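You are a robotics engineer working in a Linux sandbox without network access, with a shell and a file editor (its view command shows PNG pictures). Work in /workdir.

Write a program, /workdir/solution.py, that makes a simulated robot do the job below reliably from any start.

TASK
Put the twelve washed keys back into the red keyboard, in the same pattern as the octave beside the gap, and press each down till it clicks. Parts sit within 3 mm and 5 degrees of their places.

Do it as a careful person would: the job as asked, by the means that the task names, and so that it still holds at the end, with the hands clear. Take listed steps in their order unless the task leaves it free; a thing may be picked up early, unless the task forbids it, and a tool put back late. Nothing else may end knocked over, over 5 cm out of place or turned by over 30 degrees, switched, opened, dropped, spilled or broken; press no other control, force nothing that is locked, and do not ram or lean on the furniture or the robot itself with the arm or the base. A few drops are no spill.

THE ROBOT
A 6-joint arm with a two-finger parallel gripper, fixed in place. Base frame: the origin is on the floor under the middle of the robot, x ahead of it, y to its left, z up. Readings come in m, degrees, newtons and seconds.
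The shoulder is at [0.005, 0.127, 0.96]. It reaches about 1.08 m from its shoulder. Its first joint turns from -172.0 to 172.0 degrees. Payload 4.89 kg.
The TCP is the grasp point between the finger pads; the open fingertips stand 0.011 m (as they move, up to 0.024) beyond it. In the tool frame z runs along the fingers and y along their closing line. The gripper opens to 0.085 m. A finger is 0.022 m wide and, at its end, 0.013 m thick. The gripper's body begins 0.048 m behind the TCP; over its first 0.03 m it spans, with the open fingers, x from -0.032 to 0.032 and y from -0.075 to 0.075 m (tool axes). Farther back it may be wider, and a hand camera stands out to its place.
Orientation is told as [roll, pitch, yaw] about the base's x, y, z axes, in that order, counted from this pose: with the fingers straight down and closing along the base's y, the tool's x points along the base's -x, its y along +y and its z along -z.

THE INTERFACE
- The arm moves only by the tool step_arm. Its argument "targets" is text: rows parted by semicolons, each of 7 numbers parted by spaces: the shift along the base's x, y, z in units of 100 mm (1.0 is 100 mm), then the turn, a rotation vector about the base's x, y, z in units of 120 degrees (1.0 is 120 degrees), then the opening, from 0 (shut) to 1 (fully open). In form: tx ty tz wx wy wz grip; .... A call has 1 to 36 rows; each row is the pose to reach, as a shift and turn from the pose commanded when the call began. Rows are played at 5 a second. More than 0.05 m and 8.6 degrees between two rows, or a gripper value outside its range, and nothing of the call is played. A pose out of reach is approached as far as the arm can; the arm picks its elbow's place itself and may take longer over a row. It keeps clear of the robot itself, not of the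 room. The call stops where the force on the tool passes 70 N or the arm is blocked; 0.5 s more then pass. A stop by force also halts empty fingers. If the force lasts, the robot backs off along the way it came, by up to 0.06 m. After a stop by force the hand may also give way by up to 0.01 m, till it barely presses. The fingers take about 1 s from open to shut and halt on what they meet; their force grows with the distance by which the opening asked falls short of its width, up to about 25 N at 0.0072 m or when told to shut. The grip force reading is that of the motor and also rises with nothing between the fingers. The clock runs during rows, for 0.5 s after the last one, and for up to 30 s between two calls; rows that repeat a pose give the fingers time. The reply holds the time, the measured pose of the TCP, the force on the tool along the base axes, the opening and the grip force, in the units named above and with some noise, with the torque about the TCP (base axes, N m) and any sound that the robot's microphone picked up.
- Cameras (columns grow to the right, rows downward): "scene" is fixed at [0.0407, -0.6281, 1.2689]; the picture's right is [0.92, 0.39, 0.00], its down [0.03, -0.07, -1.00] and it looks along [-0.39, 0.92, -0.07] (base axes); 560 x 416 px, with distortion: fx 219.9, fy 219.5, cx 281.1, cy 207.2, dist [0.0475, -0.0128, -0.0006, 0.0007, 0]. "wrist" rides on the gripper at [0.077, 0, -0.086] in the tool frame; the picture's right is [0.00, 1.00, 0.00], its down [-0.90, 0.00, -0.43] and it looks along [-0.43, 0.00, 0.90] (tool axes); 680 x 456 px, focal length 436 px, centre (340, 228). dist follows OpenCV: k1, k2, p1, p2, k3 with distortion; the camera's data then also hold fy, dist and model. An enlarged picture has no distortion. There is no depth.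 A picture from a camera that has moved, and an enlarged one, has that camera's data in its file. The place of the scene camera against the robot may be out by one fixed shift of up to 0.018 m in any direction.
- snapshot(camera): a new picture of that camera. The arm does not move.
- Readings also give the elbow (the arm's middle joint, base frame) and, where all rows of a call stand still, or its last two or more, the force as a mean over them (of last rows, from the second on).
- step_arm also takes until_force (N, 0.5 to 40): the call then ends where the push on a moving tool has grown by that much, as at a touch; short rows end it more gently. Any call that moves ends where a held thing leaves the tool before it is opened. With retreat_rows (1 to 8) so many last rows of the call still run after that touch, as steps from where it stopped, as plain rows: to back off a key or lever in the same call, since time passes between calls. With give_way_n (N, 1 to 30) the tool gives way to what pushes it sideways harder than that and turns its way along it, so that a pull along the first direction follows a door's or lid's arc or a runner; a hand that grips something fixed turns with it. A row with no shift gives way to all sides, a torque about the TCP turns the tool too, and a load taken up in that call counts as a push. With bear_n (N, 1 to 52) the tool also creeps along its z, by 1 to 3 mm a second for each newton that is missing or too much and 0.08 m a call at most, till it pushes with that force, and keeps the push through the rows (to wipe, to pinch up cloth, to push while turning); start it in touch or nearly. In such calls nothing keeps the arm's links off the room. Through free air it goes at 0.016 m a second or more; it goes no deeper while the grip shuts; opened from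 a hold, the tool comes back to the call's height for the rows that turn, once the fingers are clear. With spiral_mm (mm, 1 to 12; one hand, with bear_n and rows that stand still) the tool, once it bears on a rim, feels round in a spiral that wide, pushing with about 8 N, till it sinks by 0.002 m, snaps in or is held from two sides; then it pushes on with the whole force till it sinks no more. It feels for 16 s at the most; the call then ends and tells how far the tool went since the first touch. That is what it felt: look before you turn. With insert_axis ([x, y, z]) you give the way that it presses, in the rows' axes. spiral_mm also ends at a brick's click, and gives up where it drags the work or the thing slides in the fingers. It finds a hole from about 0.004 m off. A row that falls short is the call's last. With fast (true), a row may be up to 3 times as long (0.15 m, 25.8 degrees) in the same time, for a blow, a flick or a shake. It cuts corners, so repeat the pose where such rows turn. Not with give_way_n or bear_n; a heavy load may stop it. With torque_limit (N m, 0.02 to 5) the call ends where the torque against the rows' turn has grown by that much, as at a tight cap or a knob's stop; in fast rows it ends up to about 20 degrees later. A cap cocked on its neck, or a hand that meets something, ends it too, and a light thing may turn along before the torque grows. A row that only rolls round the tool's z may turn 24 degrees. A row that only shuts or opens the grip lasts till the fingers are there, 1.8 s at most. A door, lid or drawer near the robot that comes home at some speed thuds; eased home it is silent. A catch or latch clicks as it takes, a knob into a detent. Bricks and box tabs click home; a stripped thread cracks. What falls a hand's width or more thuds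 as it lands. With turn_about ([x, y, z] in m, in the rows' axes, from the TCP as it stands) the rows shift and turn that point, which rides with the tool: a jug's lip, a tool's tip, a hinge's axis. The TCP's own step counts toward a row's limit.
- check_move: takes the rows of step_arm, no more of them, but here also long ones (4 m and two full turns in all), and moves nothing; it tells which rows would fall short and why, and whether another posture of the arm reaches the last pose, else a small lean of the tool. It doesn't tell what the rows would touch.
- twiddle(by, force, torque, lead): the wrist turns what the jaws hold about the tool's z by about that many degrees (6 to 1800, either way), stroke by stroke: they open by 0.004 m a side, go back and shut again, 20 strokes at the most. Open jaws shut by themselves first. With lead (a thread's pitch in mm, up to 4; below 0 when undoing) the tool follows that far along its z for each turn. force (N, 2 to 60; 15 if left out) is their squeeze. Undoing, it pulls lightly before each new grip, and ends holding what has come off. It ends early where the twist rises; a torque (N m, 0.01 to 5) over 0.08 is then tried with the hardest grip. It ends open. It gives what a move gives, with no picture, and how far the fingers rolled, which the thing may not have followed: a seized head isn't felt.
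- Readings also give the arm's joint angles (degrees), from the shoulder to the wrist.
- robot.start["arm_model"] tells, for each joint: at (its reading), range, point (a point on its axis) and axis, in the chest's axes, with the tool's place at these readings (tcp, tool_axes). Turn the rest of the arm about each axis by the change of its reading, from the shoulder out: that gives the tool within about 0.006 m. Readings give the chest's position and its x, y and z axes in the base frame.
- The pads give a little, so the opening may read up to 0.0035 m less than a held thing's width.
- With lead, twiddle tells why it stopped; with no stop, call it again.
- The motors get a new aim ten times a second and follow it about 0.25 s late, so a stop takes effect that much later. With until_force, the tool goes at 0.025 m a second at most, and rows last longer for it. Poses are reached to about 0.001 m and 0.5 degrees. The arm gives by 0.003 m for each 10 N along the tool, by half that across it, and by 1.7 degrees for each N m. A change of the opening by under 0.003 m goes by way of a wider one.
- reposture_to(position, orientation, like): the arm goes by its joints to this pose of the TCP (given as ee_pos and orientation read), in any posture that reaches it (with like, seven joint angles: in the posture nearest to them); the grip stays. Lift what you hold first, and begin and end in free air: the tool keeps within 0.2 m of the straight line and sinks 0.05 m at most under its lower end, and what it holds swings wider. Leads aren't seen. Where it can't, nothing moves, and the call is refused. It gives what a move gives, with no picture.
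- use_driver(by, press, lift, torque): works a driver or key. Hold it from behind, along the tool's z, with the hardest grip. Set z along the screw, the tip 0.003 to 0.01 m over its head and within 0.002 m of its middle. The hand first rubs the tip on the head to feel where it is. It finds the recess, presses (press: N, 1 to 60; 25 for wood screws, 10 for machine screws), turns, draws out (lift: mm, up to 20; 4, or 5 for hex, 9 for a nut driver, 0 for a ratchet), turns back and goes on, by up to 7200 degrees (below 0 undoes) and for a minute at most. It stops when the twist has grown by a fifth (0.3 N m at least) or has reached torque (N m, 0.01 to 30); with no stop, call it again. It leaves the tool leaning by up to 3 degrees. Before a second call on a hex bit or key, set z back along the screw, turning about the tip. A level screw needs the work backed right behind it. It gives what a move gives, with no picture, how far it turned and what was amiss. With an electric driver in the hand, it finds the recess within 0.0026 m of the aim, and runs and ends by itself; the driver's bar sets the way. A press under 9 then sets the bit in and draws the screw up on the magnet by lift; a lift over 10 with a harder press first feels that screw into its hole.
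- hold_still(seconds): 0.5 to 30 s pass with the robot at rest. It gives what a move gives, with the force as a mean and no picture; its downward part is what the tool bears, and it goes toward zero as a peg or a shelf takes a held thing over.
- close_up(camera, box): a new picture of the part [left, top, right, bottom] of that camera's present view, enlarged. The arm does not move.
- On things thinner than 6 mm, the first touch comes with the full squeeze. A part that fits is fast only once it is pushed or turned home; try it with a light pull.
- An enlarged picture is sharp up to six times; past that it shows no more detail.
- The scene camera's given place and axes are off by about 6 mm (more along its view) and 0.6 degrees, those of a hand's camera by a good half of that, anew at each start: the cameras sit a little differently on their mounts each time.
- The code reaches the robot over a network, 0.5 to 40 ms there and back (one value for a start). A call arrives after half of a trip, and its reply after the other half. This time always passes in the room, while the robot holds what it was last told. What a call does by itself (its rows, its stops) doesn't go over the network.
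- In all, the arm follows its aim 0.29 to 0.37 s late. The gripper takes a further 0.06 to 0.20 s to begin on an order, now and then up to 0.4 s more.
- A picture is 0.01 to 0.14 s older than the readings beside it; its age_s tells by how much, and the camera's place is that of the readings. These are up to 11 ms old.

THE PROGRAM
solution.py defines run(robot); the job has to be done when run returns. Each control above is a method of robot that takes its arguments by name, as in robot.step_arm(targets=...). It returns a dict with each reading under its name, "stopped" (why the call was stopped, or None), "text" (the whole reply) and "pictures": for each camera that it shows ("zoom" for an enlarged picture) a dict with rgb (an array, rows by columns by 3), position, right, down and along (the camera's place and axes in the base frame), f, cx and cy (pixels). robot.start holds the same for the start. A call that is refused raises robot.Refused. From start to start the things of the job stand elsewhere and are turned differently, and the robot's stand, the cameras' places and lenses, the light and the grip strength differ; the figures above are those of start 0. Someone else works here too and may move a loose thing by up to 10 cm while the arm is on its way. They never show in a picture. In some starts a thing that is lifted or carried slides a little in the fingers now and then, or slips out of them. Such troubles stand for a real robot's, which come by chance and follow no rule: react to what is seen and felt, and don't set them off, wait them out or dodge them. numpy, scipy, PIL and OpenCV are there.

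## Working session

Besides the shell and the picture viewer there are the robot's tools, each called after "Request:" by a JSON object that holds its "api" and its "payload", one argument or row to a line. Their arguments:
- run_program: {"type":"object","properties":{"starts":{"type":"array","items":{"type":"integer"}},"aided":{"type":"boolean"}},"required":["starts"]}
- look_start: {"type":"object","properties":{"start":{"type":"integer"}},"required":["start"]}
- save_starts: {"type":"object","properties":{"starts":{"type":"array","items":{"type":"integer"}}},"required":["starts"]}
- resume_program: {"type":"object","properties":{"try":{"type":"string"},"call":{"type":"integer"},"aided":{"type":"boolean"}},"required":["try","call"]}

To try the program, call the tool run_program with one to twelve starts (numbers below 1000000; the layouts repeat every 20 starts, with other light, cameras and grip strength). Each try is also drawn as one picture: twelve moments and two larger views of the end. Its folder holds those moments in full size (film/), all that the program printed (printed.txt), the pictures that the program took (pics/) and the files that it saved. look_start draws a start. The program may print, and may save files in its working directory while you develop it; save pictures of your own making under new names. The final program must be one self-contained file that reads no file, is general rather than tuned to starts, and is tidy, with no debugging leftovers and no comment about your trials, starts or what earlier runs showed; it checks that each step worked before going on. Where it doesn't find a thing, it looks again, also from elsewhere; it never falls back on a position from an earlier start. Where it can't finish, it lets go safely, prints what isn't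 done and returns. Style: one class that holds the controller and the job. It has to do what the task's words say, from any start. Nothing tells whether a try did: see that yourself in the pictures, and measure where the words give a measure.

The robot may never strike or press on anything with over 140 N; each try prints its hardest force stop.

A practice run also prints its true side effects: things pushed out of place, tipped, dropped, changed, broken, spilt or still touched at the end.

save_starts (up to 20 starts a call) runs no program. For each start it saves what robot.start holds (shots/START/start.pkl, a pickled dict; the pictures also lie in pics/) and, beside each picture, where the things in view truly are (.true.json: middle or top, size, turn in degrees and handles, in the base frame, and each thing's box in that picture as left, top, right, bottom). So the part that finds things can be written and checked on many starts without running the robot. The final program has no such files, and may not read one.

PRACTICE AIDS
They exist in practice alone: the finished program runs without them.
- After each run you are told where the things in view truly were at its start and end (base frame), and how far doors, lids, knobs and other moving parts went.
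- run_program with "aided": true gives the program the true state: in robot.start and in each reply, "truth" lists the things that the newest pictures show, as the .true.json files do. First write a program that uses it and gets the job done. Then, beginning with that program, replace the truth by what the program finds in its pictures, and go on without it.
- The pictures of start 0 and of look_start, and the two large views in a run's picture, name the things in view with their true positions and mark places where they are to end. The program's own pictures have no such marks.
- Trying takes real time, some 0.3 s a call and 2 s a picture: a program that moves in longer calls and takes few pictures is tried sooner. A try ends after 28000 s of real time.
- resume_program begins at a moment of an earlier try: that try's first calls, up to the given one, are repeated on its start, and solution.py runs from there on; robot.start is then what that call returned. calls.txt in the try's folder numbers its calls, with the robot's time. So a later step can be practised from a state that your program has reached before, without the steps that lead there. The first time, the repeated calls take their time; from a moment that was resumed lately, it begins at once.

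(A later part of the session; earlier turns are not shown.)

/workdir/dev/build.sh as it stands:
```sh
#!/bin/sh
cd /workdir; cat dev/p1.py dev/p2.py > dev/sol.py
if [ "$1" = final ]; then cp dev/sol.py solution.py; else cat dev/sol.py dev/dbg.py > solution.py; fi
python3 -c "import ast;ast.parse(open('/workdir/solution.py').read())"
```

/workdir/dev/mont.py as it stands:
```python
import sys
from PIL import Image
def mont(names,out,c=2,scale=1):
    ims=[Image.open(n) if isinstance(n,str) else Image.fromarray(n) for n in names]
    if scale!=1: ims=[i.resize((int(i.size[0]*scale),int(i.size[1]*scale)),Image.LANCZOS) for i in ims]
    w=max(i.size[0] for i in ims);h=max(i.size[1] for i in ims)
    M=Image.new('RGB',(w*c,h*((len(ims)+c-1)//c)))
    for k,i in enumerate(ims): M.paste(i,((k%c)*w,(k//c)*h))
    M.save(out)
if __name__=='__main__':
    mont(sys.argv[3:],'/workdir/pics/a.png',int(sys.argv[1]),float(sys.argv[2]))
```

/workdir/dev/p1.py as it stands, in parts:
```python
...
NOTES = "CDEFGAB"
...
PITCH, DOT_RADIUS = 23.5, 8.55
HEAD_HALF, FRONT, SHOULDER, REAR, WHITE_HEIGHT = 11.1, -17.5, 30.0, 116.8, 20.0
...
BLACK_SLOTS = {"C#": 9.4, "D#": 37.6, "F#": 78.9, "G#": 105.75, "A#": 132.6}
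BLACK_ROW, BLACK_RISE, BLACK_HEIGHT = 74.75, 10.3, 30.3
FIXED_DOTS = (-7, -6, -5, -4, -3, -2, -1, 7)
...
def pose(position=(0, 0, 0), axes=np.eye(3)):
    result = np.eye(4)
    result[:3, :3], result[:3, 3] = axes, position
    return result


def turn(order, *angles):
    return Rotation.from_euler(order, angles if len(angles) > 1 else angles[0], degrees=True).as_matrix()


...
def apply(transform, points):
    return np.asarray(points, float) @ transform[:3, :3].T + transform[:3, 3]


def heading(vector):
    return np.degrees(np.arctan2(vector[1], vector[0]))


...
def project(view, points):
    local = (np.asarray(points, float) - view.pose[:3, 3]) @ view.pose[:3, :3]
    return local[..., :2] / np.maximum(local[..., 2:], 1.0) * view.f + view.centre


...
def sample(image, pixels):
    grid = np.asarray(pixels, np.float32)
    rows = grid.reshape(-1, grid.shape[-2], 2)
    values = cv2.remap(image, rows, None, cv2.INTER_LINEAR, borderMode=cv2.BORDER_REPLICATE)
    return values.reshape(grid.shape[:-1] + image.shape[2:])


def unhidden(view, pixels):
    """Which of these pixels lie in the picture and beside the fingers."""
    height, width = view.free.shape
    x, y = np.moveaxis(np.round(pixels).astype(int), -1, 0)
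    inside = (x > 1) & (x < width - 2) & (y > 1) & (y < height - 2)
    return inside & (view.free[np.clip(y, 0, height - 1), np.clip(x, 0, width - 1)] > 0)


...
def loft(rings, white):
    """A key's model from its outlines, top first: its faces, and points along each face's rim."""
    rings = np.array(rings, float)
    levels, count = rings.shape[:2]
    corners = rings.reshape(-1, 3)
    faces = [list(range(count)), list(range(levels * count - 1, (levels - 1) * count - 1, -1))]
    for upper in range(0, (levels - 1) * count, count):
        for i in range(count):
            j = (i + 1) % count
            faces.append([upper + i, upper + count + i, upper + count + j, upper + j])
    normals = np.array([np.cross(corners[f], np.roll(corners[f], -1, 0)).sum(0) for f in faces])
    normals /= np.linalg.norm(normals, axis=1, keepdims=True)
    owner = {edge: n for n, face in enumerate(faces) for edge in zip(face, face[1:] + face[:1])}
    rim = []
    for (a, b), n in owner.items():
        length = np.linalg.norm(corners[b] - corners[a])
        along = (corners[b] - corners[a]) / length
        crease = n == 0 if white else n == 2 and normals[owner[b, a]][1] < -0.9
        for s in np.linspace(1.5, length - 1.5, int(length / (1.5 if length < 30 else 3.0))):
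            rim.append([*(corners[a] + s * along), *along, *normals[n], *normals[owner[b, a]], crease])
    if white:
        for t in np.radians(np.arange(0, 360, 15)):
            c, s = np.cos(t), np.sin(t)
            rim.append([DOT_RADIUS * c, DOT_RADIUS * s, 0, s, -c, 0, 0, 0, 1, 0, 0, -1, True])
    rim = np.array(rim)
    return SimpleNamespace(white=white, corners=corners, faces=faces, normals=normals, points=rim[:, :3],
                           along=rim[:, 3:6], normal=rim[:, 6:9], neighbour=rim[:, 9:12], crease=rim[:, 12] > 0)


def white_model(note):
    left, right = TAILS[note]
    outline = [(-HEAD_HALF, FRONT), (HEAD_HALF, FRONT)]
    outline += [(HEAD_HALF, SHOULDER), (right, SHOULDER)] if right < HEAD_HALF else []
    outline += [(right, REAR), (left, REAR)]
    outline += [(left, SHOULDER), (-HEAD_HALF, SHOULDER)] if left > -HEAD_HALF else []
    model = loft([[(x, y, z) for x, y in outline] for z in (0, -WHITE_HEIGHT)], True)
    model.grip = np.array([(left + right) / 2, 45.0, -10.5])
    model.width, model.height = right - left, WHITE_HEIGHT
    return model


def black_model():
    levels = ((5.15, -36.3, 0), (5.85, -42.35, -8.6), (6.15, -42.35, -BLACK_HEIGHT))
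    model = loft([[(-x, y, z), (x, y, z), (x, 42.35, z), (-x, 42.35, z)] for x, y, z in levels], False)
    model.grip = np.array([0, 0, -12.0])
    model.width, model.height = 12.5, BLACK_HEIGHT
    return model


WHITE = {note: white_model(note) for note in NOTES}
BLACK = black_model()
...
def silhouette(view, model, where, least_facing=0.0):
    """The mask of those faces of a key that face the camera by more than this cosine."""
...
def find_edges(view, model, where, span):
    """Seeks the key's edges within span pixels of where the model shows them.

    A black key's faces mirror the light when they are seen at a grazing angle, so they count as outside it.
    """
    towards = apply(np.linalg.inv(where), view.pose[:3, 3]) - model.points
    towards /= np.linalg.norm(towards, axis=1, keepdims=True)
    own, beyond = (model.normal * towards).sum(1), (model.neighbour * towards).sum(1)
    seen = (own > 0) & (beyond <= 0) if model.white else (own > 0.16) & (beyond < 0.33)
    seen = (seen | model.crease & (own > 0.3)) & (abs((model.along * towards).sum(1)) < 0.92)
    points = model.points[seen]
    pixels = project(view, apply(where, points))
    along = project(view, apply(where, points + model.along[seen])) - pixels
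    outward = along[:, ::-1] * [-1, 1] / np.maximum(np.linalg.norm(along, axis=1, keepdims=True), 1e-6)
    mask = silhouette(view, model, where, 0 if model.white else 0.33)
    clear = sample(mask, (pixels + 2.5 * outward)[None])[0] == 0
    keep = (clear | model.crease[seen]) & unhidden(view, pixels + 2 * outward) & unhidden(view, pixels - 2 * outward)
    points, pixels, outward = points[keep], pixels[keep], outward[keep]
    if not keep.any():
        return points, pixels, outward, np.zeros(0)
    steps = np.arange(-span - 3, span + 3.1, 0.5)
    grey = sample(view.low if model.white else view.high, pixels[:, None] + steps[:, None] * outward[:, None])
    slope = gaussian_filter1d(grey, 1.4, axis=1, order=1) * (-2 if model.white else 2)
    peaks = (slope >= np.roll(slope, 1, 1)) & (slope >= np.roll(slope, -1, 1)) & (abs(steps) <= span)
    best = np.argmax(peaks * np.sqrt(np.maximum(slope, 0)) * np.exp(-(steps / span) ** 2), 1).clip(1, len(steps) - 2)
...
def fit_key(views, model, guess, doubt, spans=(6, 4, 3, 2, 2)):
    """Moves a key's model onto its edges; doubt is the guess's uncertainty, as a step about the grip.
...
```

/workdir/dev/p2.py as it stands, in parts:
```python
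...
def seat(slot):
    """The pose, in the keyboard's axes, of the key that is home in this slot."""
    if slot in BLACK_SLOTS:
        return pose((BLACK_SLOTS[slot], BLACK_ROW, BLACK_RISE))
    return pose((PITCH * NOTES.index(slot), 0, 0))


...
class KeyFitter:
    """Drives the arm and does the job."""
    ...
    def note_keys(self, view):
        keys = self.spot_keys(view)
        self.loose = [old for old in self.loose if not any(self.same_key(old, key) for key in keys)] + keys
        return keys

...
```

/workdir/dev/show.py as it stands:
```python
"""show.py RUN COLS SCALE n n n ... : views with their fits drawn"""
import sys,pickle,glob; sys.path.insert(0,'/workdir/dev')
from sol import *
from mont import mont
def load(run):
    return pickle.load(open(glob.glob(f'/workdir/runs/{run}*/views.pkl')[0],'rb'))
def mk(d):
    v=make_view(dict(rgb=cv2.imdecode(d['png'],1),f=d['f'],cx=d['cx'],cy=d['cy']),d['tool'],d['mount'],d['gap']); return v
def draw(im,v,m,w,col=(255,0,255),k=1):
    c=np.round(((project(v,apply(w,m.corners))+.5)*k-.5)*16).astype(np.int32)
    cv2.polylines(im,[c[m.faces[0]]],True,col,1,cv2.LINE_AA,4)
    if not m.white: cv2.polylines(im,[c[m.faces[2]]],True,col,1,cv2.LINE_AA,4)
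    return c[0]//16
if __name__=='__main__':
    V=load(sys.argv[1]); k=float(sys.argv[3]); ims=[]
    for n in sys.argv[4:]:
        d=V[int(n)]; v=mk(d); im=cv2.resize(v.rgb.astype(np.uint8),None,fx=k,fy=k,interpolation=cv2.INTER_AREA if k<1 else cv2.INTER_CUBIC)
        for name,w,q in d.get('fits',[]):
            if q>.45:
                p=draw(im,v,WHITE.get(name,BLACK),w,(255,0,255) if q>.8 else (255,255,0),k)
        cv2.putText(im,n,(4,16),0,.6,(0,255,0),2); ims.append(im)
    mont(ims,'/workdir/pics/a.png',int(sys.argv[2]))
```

View /workdir/pics/a.png

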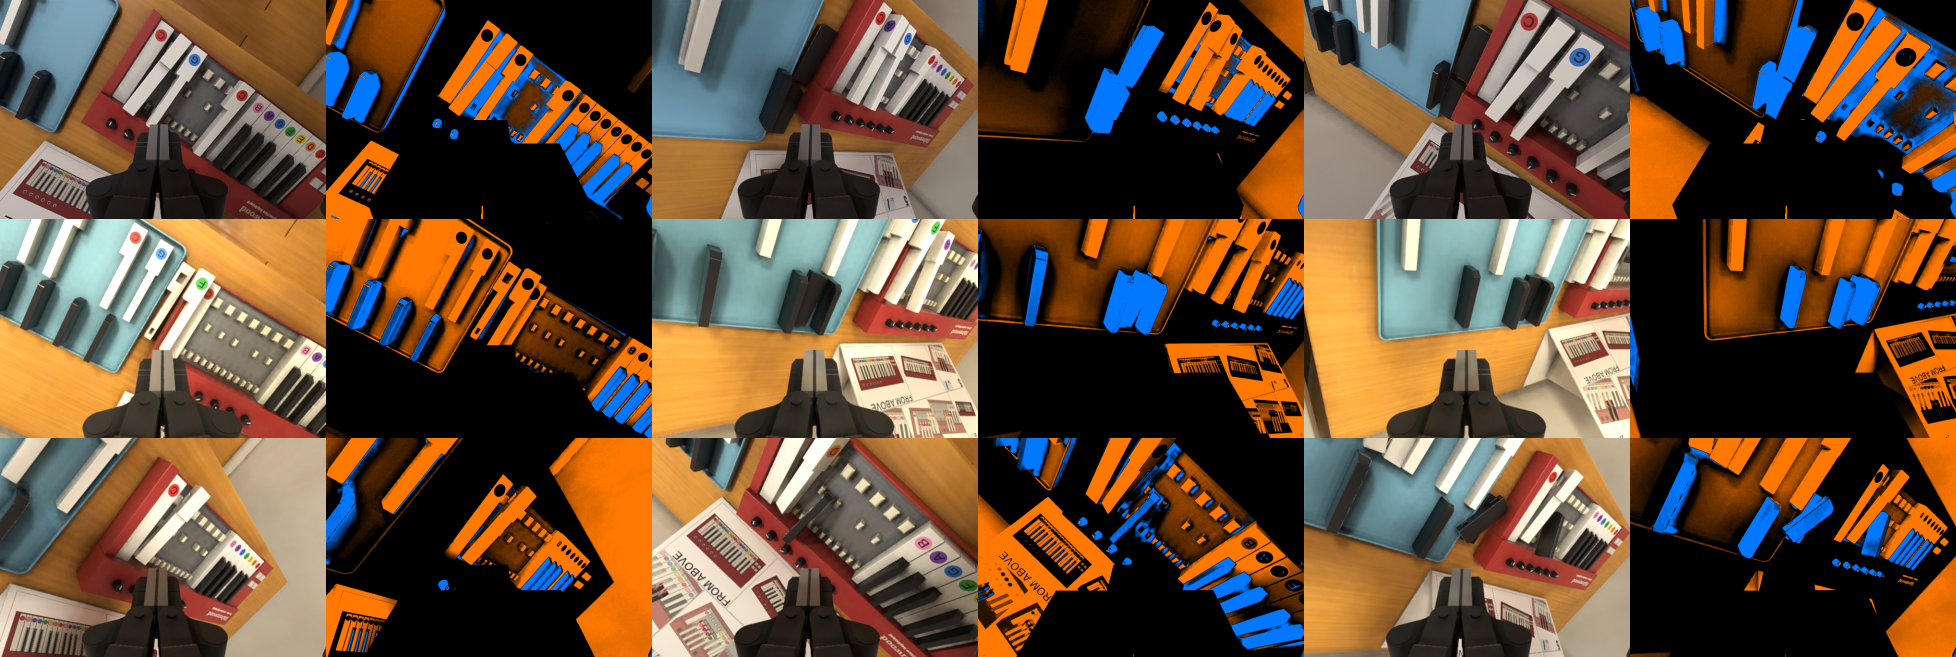

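```bash
cd /workdir/dev; python3 - <<'E'
s=open('p1.py').read()
# crease generalisation
s=s.replace('''        crease = n == 0 if white else n == 2 and normals[owner[b, a]][1] < -0.9
''','''        crease = not white and n == 2 and normals[owner[b, a]][1] < -0.9
''')
s=s.replace('''    seen = (seen | model.crease & (own > 0.3)) & (abs((model.along * towards).sum(1)) < 0.92)
''','''    crease = model.crease | model.white & (model.normal @ where[2, :3] > 0.8)
    seen = (seen | crease & (own > 0.3)) & (abs((model.along * towards).sum(1)) < 0.92)
''')
s=s.replace("keep = (clear | model.crease[seen]) &","keep = (clear | crease[seen]) &")
s=s.replace('''    model.width, model.height = right - left, WHITE_HEIGHT
''','''    model.width, model.height = right - left, WHITE_HEIGHT
    model.blocks = [((-HEAD_HALF, FRONT, -WHITE_HEIGHT), (HEAD_HALF, SHOULDER, 0)),
                    ((left, SHOULDER, -WHITE_HEIGHT), (right, REAR, 0))]
''')
s=s.replace('''    model.width, model.height = 12.5, BLACK_HEIGHT
''','''    model.width, model.height = 12.5, BLACK_HEIGHT
    model.blocks = [(model.corners.min(0), model.corners.max(0))]
''')
open('p1.py','w').write(s)
E
./build.sh
cat > srch.py <<'E'
from show import *
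from copy import copy
def masked(view, keys):
    view = copy(view); view.free = view.free.copy()
    for key in keys:
        view.free[cv2.dilate(silhouette(view, key.model, key.pose), np.ones((3, 3))) > 0] = 0
    return view

def bar_peaks(views, model, centre, levels, count=6, reach=170, cell=2):
    ticks = np.arange(-reach, reach + 1, cell)
    x, y = np.meshgrid(ticks, ticks)
    length = np.ptp(model.corners[:, 1]); width = 22 if model.white else 30
    tones = [np.log(np.maximum(2 * v.low - v.high, 20)) if model.white else -np.log(2 * v.high - v.low + 20) for v in views]
    half = int(length / 2 / cell) + 6
    u, w = np.meshgrid(*[np.arange(-half, half + 1) * cell] * 2)
    yaws = np.arange(0, 180, 4); kernels = []
    for yaw in np.radians(yaws):
        across, along = abs(u * np.cos(yaw) + w * np.sin(yaw)), abs(w * np.cos(yaw) - u * np.sin(yaw))
        core = np.clip(6 - across, 0, 2) * np.clip(length / 2 - along, 0, 2)
        beyond = np.maximum(across - width / 2, along - length / 2)
        ring = np.clip(4 - abs(beyond - 5), 0, 2) * np.where(across < width / 2, 2, 1)
        kernels.append((core / core.sum() - ring / ring.sum()).astype(np.float32))
    scores = []
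    for z in levels:
        grid = np.dstack([x + centre[0], y + centre[1], np.full(x.shape, z)])
        layers = []
        for view, tone in zip(views, tones):
            pixels = project(view, grid)
            layers.append(np.where(unhidden(view, pixels), sample(tone, pixels), np.inf))
        carved = np.min(layers, 0); seen = np.isfinite(carved)
        carved = np.where(seen, carved, np.median(carved[seen])).astype(np.float32)
        scores.append([cv2.filter2D(carved, -1, kernel) for kernel in kernels])
    scores = np.array(scores); peaks = []
    for _ in range(count):
        level, yaw, row, column = np.unravel_index(np.argmax(scores), scores.shape)
        peaks.append((scores[level, yaw, row, column], pose((centre[0] + ticks[column], centre[1] + ticks[row], levels[level]), turn('z', yaws[yaw]))))
        local = apply(np.linalg.inv(peaks[-1][1]), np.dstack([x + centre[0], y + centre[1], 0 * x]))
        scores[max(level - 2, 0):level + 3, :, (abs(local[..., 0]) < 9) & (abs(local[..., 1]) < 45)] = -1
    return peaks

def lying_poses(model, bar):
    middle = (model.grip[0], (model.corners[:, 1].min() + model.corners[:, 1].max()) / 2, -model.height / 2)
    for roll in range(0, 360, 45):
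        for yaw in (0, 180):
            axes = turn('yz', roll, yaw)
            rise = abs(axes[2]) @ (model.width / 2, 0, model.height / 2)
            yield (roll, yaw), bar @ pose((0, 0, -rise), axes) @ pose(-np.array(middle))

def fixed_keys(kb, home=()):
    K = [SimpleNamespace(model=WHITE[NOTES[i % 7]], pose=kb @ pose((i * PITCH, 0, 0))) for i in FIXED_DOTS]
    K += [SimpleNamespace(model=BLACK, pose=kb @ pose((-7 * PITCH, 0, 0)) @ seat(s)) for s in BLACK_SLOTS]
    K += [SimpleNamespace(model=WHITE['F'], pose=kb @ pose((7 * PITCH, 0, 0))), SimpleNamespace(model=WHITE['B'], pose=kb @ pose((7 * PITCH, 0, 0)))]
    return K + [SimpleNamespace(model=WHITE.get(s, BLACK), pose=kb @ seat(s)) for s in home]

def drawall(im,v,m,w,col,k=1):
    c=np.round(((project(v,apply(w,m.corners))+.5)*k-.5)*16).astype(np.int32)
    eye=apply(np.linalg.inv(w),v.pose[:3,3])
    for f,n in zip(m.faces,m.normals):
        if n@(eye-m.corners[f].mean(0))>0: cv2.polylines(im,[c[f]],True,col,1,cv2.LINE_AA,4)
    if m.white: cv2.circle(im,tuple(((project(v,w[:3,3])+.5)*k).astype(int)),3,col,-1)
COL=dict(zip(NOTES,'red orange yellow green blue purple pink'.split()))
def centre_of(m,w): return apply(w,(m.corners.min(0)+m.corners.max(0))/2)
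if __name__=='__main__':
  import time
  np.set_printoptions(precision=1,suppress=True,linewidth=170)
  ims=[]; out={}
  for r in sys.argv[1:]:
    V=load(r); C=pickle.load(open(glob.glob(f'/workdir/runs/{r}/cases.pkl')[0],'rb'))
    k=KeyFitter.__new__(KeyFitter); k.keyboard=kb=V[9]['keyboard']; k.loose=[]
    k.note_keys(mk(V[7])); known=list(k.loose)
    for c in C:
        m=WHITE.get(c['slot'],BLACK); views=[mk(V[n]) for n in c['views']]
        T=[t for t in c['truth'] if 'key' in t['name'].split()]
        known=[q for q in known if any(np.linalg.norm(centre_of(q.model,q.pose)-np.array(t['centre'])*1000)<7 for t in T)]
        lost=[t for t in T if t['name'].startswith(COL.get(c['slot'],'black')) and not any(np.linalg.norm(centre_of(q.model,q.pose)-np.array(t['centre'])*1000)<7 for q in known)]
        lost=sorted(lost,key=lambda t:np.linalg.norm(np.array(t['centre'])*1000-c['here']))[:1]
        print(r,c['slot'],len(known),[(t['centre'],t['yaw'],t['tilt']) for t in lost])
        t0=time.time()
        mv=[masked(v,[q for q in known+fixed_keys(kb) if q.model.white==m.white]) for v in views]
        P=bar_peaks(mv,m,c['here'],np.arange(-24,42,6)+kb[2,3],4); R=[]
        for i,(s,bar) in enumerate(P):
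            for h,g in lying_poses(m,bar):
                w,q=fit_key(views,m,g,(4,6,6,6,15,4),(10,7,5,3,2,2)); R.append((q,i,h,w))
        R.sort(key=lambda x:-x[0])
        print('   peaks',[(round(float(s),2),b[:3,3]) for s,b in P], round(time.time()-t0,1))
        for q,i,h,w in R[:4]: print('   %.2f'%q,i,h,centre_of(m,w),'up',w[2,:3],'dir %.0f'%heading(w[:,1]))
        w=R[0][3]; known.append(SimpleNamespace(model=m,pose=w))
        for v in views:
            im=cv2.resize(v.rgb.astype(np.uint8),None,fx=1.2,fy=1.2); drawall(im,v,m,w,(255,0,255),1.2)
            p=(project(v,centre_of(m,w))*1.2).astype(int); im=cv2.copyMakeBorder(im,400,400,400,400,0); p=np.clip(p,-200,(900,700))+400
            ims.append(im[p[1]-130:p[1]+130,p[0]-100:p[0]+100])
  mont(ims,'/workdir/pics/a.png',9)
E
python3 srch.py 018_start9 018_start3
```

```text
018_start9 C 6 [([0.143, 0.746, 0.758], -48.0, 0)]
   peaks [(1.51, array([140.5, 748. , 768.5])), (1.37, array([258.5, 836. , 786.5])), (1.12, array([304.5, 896. , 744.5])), (1.11, array([264.5, 856. , 786.5]))] 4.2
   0.94 0 (0, 180) [143.1 746.3 757.8] up [-0. -0.  1.] dir 42
   0.93 0 (315, 180) [143.1 746.3 757.8] up [ 0. -0.  1.] dir 42
   0.59 0 (180, 180) [137.2 753.2 757.7] up [ 0.  0. -1.] dir 41
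   0.54 0 (180, 0) [143.2 746.4 757.7] up [ 0. -0. -1.] dir -138
018_start9 G 6 [([0.204, 0.679, 0.767], -48.0, 10)]
   peaks [(1.34, array([369.1, 800.9, 756.5])), (1.33, array([219.1, 694.9, 774.5])), (1.21, array([329.1, 768.9, 792.5])), (1.14, array([363.1, 810.9, 750.5]))] 5.0
   0.40 1 (0, 180) [222.1 695.9 770.8] up [-0.   0.2  1. ] dir 42
   0.34 1 (180, 180) [221.3 696.9 772. ] up [-0.1  0.2 -1. ] dir 44
   0.29 1 (180, 0) [220.9 694.  765.9] up [-0.1 -0.  -1. ] dir -140
   0.29 1 (0, 0) [217.8 696.  768.8] up [ 0.  -0.1  1. ] dir -139
018_start9 A 5 [([0.225, 0.655, 0.766], 41.0, 91)]
   peaks [(1.88, array([236.1, 658.7, 732.5])), (1.56, array([226.1, 654.7, 768.5])), (1.44, array([386.1, 774.7, 762.5])), (1.32, array([200.1, 678.7, 768.5]))] 4.5
   0.91 3 (180, 180) [203.5 679.4 766.6] up [ 0.   0.2 -1. ] dir 42
   0.86 1 (90, 180) [224.8 655.  766.5] up [-1.   0.1 -0. ] dir 37
   0.73 1 (270, 180) [224.9 654.9 765. ] up [1.  0.1 0. ] dir 37
   0.65 1 (45, 180) [224.7 654.9 766.8] up [-1.   0.1  0.1] dir 38
018_start9 D 5 [([0.389, 0.51, 0.754], -46.0, 0)]
   peaks [(1.43, array([387.9, 510.5, 762.5])), (1.09, array([233.9, 636.5, 792.5])), (1.07, array([421.9, 540.5, 756.5])), (1.06, array([397.9, 506.5, 756.5]))] 5.3
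   0.89 0 (0, 180) [388.5 509.6 753.6] up [-0. -0.  1.] dir 44
   0.87 0 (180, 180) [388.5 509.6 753.6] up [ 0. -0. -1.] dir 44
   0.61 2 (180, 0) [421.3 540.6 753.4] up [-0. -0. -1.] dir -136
   0.61 2 (0, 0) [421.3 540.6 753.4] up [ 0. -0.  1.] dir -136
018_start9 C# 6 [([0.378, 0.651, 0.739], -46.0, 0)]
   peaks [(1.19, array([428.7, 642.6, 750.5])), (1.14, array([504.7, 566.6, 750.5])), (1.11, array([528.7, 536.6, 756.5])), (1.1, array([422.7, 650.6, 738.5]))] 3.8
   0.85 0 (0, 180) [428.9 641.7 739. ] up [-0.  0.  1.] dir 45
   0.67 0 (0, 0) [428.9 641.7 739. ] up [ 0. -0.  1.] dir -135
   0.66 1 (0, 180) [505.4 564.5 739.8] up [-0.1 -0.   1. ] dir 45
   0.55 0 (180, 180) [428.8 641.7 737.2] up [-0.  0. -1.] dir 45
018_start9 F# 6 [([0.378, 0.651, 0.739], -46.0, 0)]
   peaks [(1.08, array([522.1, 536.5, 762.5])), (1.02, array([368.1, 686.5, 732.5])), (1.02, array([498.1, 566.5, 756.5])), (1.0, array([508.1, 524.5, 780.5]))] 4.5
   0.62 1 (270, 180) [370.3 685.2 726.4] up [ 1. -0. -0.] dir 44
   0.57 1 (315, 180) [370.3 685.3 726.1] up [ 1. -0.  0.] dir 44
   0.53 1 (315, 0) [370.6 684.9 726.5] up [ 1.  -0.   0.1] dir -136
   0.50 1 (135, 0) [370.3 685.2 726.3] up [-1.  0. -0.] dir -136
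018_start9 A# 7 [([0.3, 0.621, 0.726], 130.0, 90)]
   peaks [(1.2, array([374.8, 652.3, 744.5])), (1.16, array([482.8, 494.3, 786.5])), (1.11, array([300.8, 620.3, 744.5])), (1.1, array([348.8, 644.3, 762.5]))] 3.9
   0.45 0 (180, 180) [377.4 651.7 730.5] up [ 0.1  0.  -1. ] dir 46
   0.44 2 (45, 180) [301.8 619.6 736.4] up [-0.9 -0.   0.5] dir 41
   0.44 2 (90, 0) [301.2 620.8 739.2] up [-1.  -0.  -0.3] dir -139
   0.44 2 (315, 0) [301.7 619.6 736.5] up [0.9 0.  0.5] dir -139
018_start3 F 7 [([0.18, 0.592, 0.77], -44.0, 0)]
   peaks [(1.82, array([179.3, 595.7, 768.5])), (1.46, array([343.3, 761.7, 744.5])), (1.46, array([329.3, 749.7, 756.5])), (1.42, array([279.3, 711.7, 774.5]))] 4.1
   0.80 0 (0, 180) [180.3 591.9 770.2] up [0. 0. 1.] dir 46
   0.56 2 (45, 180) [334.8 751.2 742.7] up [-1.   0.   0.1] dir 41
   0.54 2 (135, 0) [332.1 748.7 741.4] up [-1.  -0.  -0.1] dir -139
   0.51 2 (135, 180) [332.9 751.3 743.7] up [-0.1 -0.  -1. ] dir 41
018_start3 B 7 [([0.2, 0.576, 0.73], 133.0, 180)]
   peaks [(1.17, array([195.5, 579.8, 738.5])), (0.95, array([371.5, 421.8, 786.5])), (0.91, array([265.5, 491.8, 780.5])), (0.89, array([211.5, 545.8, 774.5]))] 4.5
   0.70 0 (180, 180) [200.1 576.3 730.3] up [ 0.  0. -1.] dir 43
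   0.49 0 (180, 0) [193.  583.8 730.5] up [-0. -0. -1.] dir -137
   0.42 0 (0, 0) [200.2 576.  730.8] up [-0.1 -0.   1. ] dir -137
   0.42 0 (225, 180) [196.9 579.4 730.3] up [ 0.7 -0.  -0.7] dir 44
018_start3 G 7 [([0.194, 0.573, 0.75], -45.0, 0)]
   peaks [(1.25, array([191.1, 576.8, 756.5])), (1.0, array([213.1, 554.8, 780.5])), (0.97, array([189.1, 566.8, 792.5])), (0.89, array([313.1, 434.8, 792.5]))] 4.8
   0.71 0 (0, 180) [194.4 572.7 750.4] up [0. 0. 1.] dir 45
   0.66 0 (45, 180) [193.5 573.6 749.9] up [-0.1  0.   1. ] dir 46
   0.51 0 (180, 180) [192.2 574.9 750. ] up [-0.  0. -1.] dir 45
   0.48 0 (225, 180) [191.2 575.9 750.2] up [ 0.1  0.  -1. ] dir 45
018_start3 A 7 [([0.135, 0.645, 0.767], -44.0, 10)]
   peaks [(1.62, array([138.1, 645.7, 780.5])), (1.38, array([266.1, 743.7, 768.5])), (1.21, array([136.1, 643.7, 762.5])), (1.19, array([264.1, 733.7, 774.5]))] 4.7
   0.81 0 (0, 180) [135.1 645.4 766.9] up [-0.   0.2  1. ] dir 46
   0.80 2 (0, 180) [135.  645.4 766.8] up [-0.   0.2  1. ] dir 46
   0.53 0 (180, 180) [136.5 644.  767.4] up [ 0.   0.2 -1. ] dir 44
   0.34 0 (225, 0) [134.2 646.4 768. ] up [ 0.8 -0.  -0.6] dir -134
018_start3 C# 7 [([0.341, 0.582, 0.73], 132.0, 90)]
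   peaks [(0.98, array([332.4, 565.5, 780.5])), (0.97, array([348.4, 569.5, 762.5])), (0.96, array([476.4, 451.5, 744.5])), (0.87, array([342.4, 577.5, 762.5]))] 4.7
   0.42 2 (225, 180) [477.8 452.3 732.8] up [ 0.6  0.1 -0.8] dir 49
   0.41 2 (270, 180) [475.6 454.  743.3] up [ 1.   0.1 -0.1] dir 52
   0.41 2 (135, 0) [478.1 452.  732.1] up [-0.7 -0.1 -0.7] dir -131
   0.39 2 (315, 180) [479.  451.6 726.4] up [0.7 0.1 0.7] dir 50
018_start3 F# 7 [([0.322, 0.607, 0.739], -43.0, 0)]
   peaks [(1.2, array([233.2, 723.2, 768.5])), (1.19, array([221.2, 669.2, 738.5])), (1.15, array([231.2, 699.2, 792.5])), (1.13, array([271.2, 759.2, 732.5]))] 4.8
   0.43 1 (90, 180) [219.4 666.5 747. ] up [-1.   0.1 -0.1] dir 78
   0.39 1 (90, 0) [219.1 666.3 746.3] up [-1.  -0.1  0.1] dir -103
   0.33 1 (270, 0) [219.7 666.1 745.3] up [ 1.  -0.   0.1] dir -105
   0.30 1 (270, 180) [219.9 668.  745.5] up [ 1.   0.  -0.1] dir 75
018_start3 A# 6 [([0.425, 0.486, 0.739], -45.0, 0)]
   peaks [(1.01, array([427. , 487.9, 750.5])), (0.96, array([343. , 557.9, 780.5])), (0.94, array([427. , 487.9, 732.5])), (0.89, array([349. , 563.9, 762.5]))] 4.8
   0.98 0 (0, 180) [425.2 485.9 739.2] up [-0.  0.  1.] dir 45
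   0.78 0 (0, 0) [425.2 485.9 739.3] up [ 0. -0.  1.] dir -135
   0.65 0 (180, 180) [425.  486.1 737.3] up [-0.  0. -1.] dir 45
   0.64 0 (180, 0) [425.  486.1 737.4] up [ 0.  0. -1.] dir -135
```

View /workdir/pics/a.png

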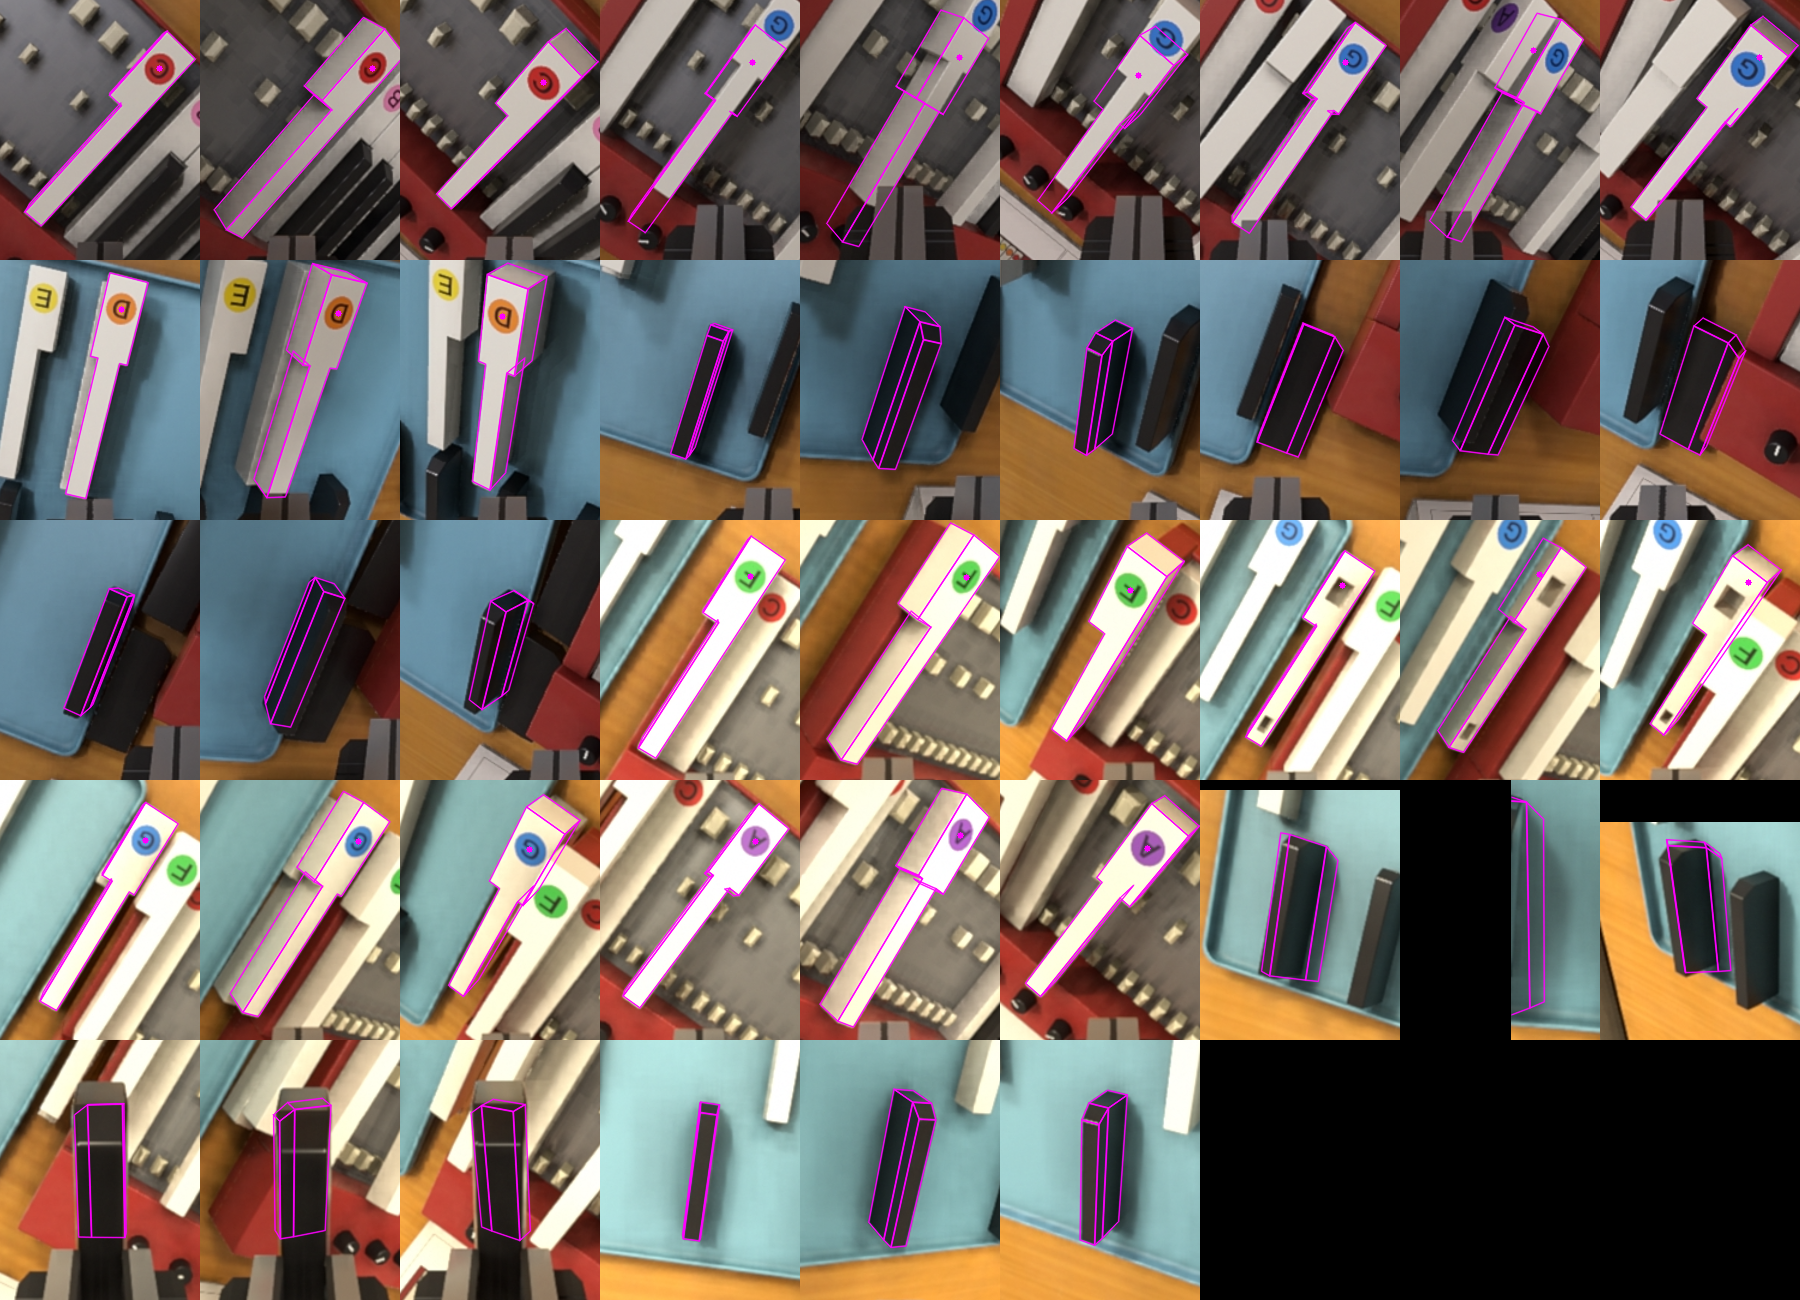

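```bash
cd /workdir; python3 - <<'E'
import pickle,numpy as np,json,glob
for s in range(20):
    T={}
    for f in glob.glob(f'shots/{s}/**/*.true.json',recursive=True):
        d=json.load(open(f)); d=d if isinstance(d,list) else d.get('things',d)
        for t in d: T.setdefault(t['name'],t)
    k=T.get('practice keyboard')
    if not k: print(s,list(T)); continue
    c=np.array(k['centre'])*1000; a=np.radians(k['yaw']); R=np.array([[np.cos(a),-np.sin(a)],[np.sin(a),np.cos(a)]])
    o=c[:2]-R@(-20.5,77); g=o+R@(70,50)-(60,0)
    out=f"{s:2d} gap r{np.hypot(*g):.0f} b{np.degrees(np.arctan2(g[1],g[0])):.0f} off{(k['yaw']+90-np.degrees(np.arctan2(g[1],g[0]))+180)%360-180:.0f}"
    for n,t in T.items():
        if 'key' in n or 'centre' not in t: continue
        p=R.T@(np.array(t['centre'][:2])*1000-o)
        if np.hypot(*p)<900 and any(w in n for w in('tray','leaf','amp','instr','manual','card','sheet')):
            out+=f" | {n[:8]} {p[0]:.0f},{p[1]:.0f} y{(t.get('yaw',0)-k['yaw']+90)%180-90:.0f}"+(f" r{np.hypot(*(np.array(t['centre'][:2])*1000-(60,0))):.0f}" if 'tray' in n else '')
    print(out)
print([(n,t.get('size')) for n,t in T.items() if 'key' not in n])
E
```

```text
 0 gap r801 b81 off-45 | short pr 860,95 y-11
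 1 gap r727 b86 off-36 | short pr 851,-101 y-25
 2 gap r764 b92 off-51 | short pr 852,3 y-16
 3 gap r680 b87 off-41 | drying t 390,79 y-1 r558
 4 gap r1022 b97 off124
 5 gap r763 b86 off-39
 6 gap r811 b48 off-44
 7 gap r748 b89 off-44 | drying t 407,54 y0 r573
 8 gap r747 b89 off-54
 9 gap r717 b80 off-38 | drying t 399,126 y3 r648
10 gap r685 b88 off-42 | drying t 403,83 y-1 r558
11 gap r632 b90 off-43
12 gap r698 b91 off-51
13 gap r847 b89 off-41 | drying t 428,65 y-3 r684
14 gap r741 b83 off-40 | drying t 396,123 y2 r656
15 gap r660 b89 off-50 | drying t 385,149 y6 r558
16 gap r773 b81 off-28 | short pr 821,-161 y-28
17 gap r760 b92 off-53 | drying t 389,112 y6 r593
18 gap r784 b47 off-42 | drying t 406,61 y-5 r623
19 gap r766 b90 off-43 | short pr 830,-45 y-22
[('tall power valve', [0.032, 0.032, 0.099]), ('valve guard', [0.336, 0.054, 0.014]), ('short preamp valve', [0.03, 0.03, 0.077])]
```

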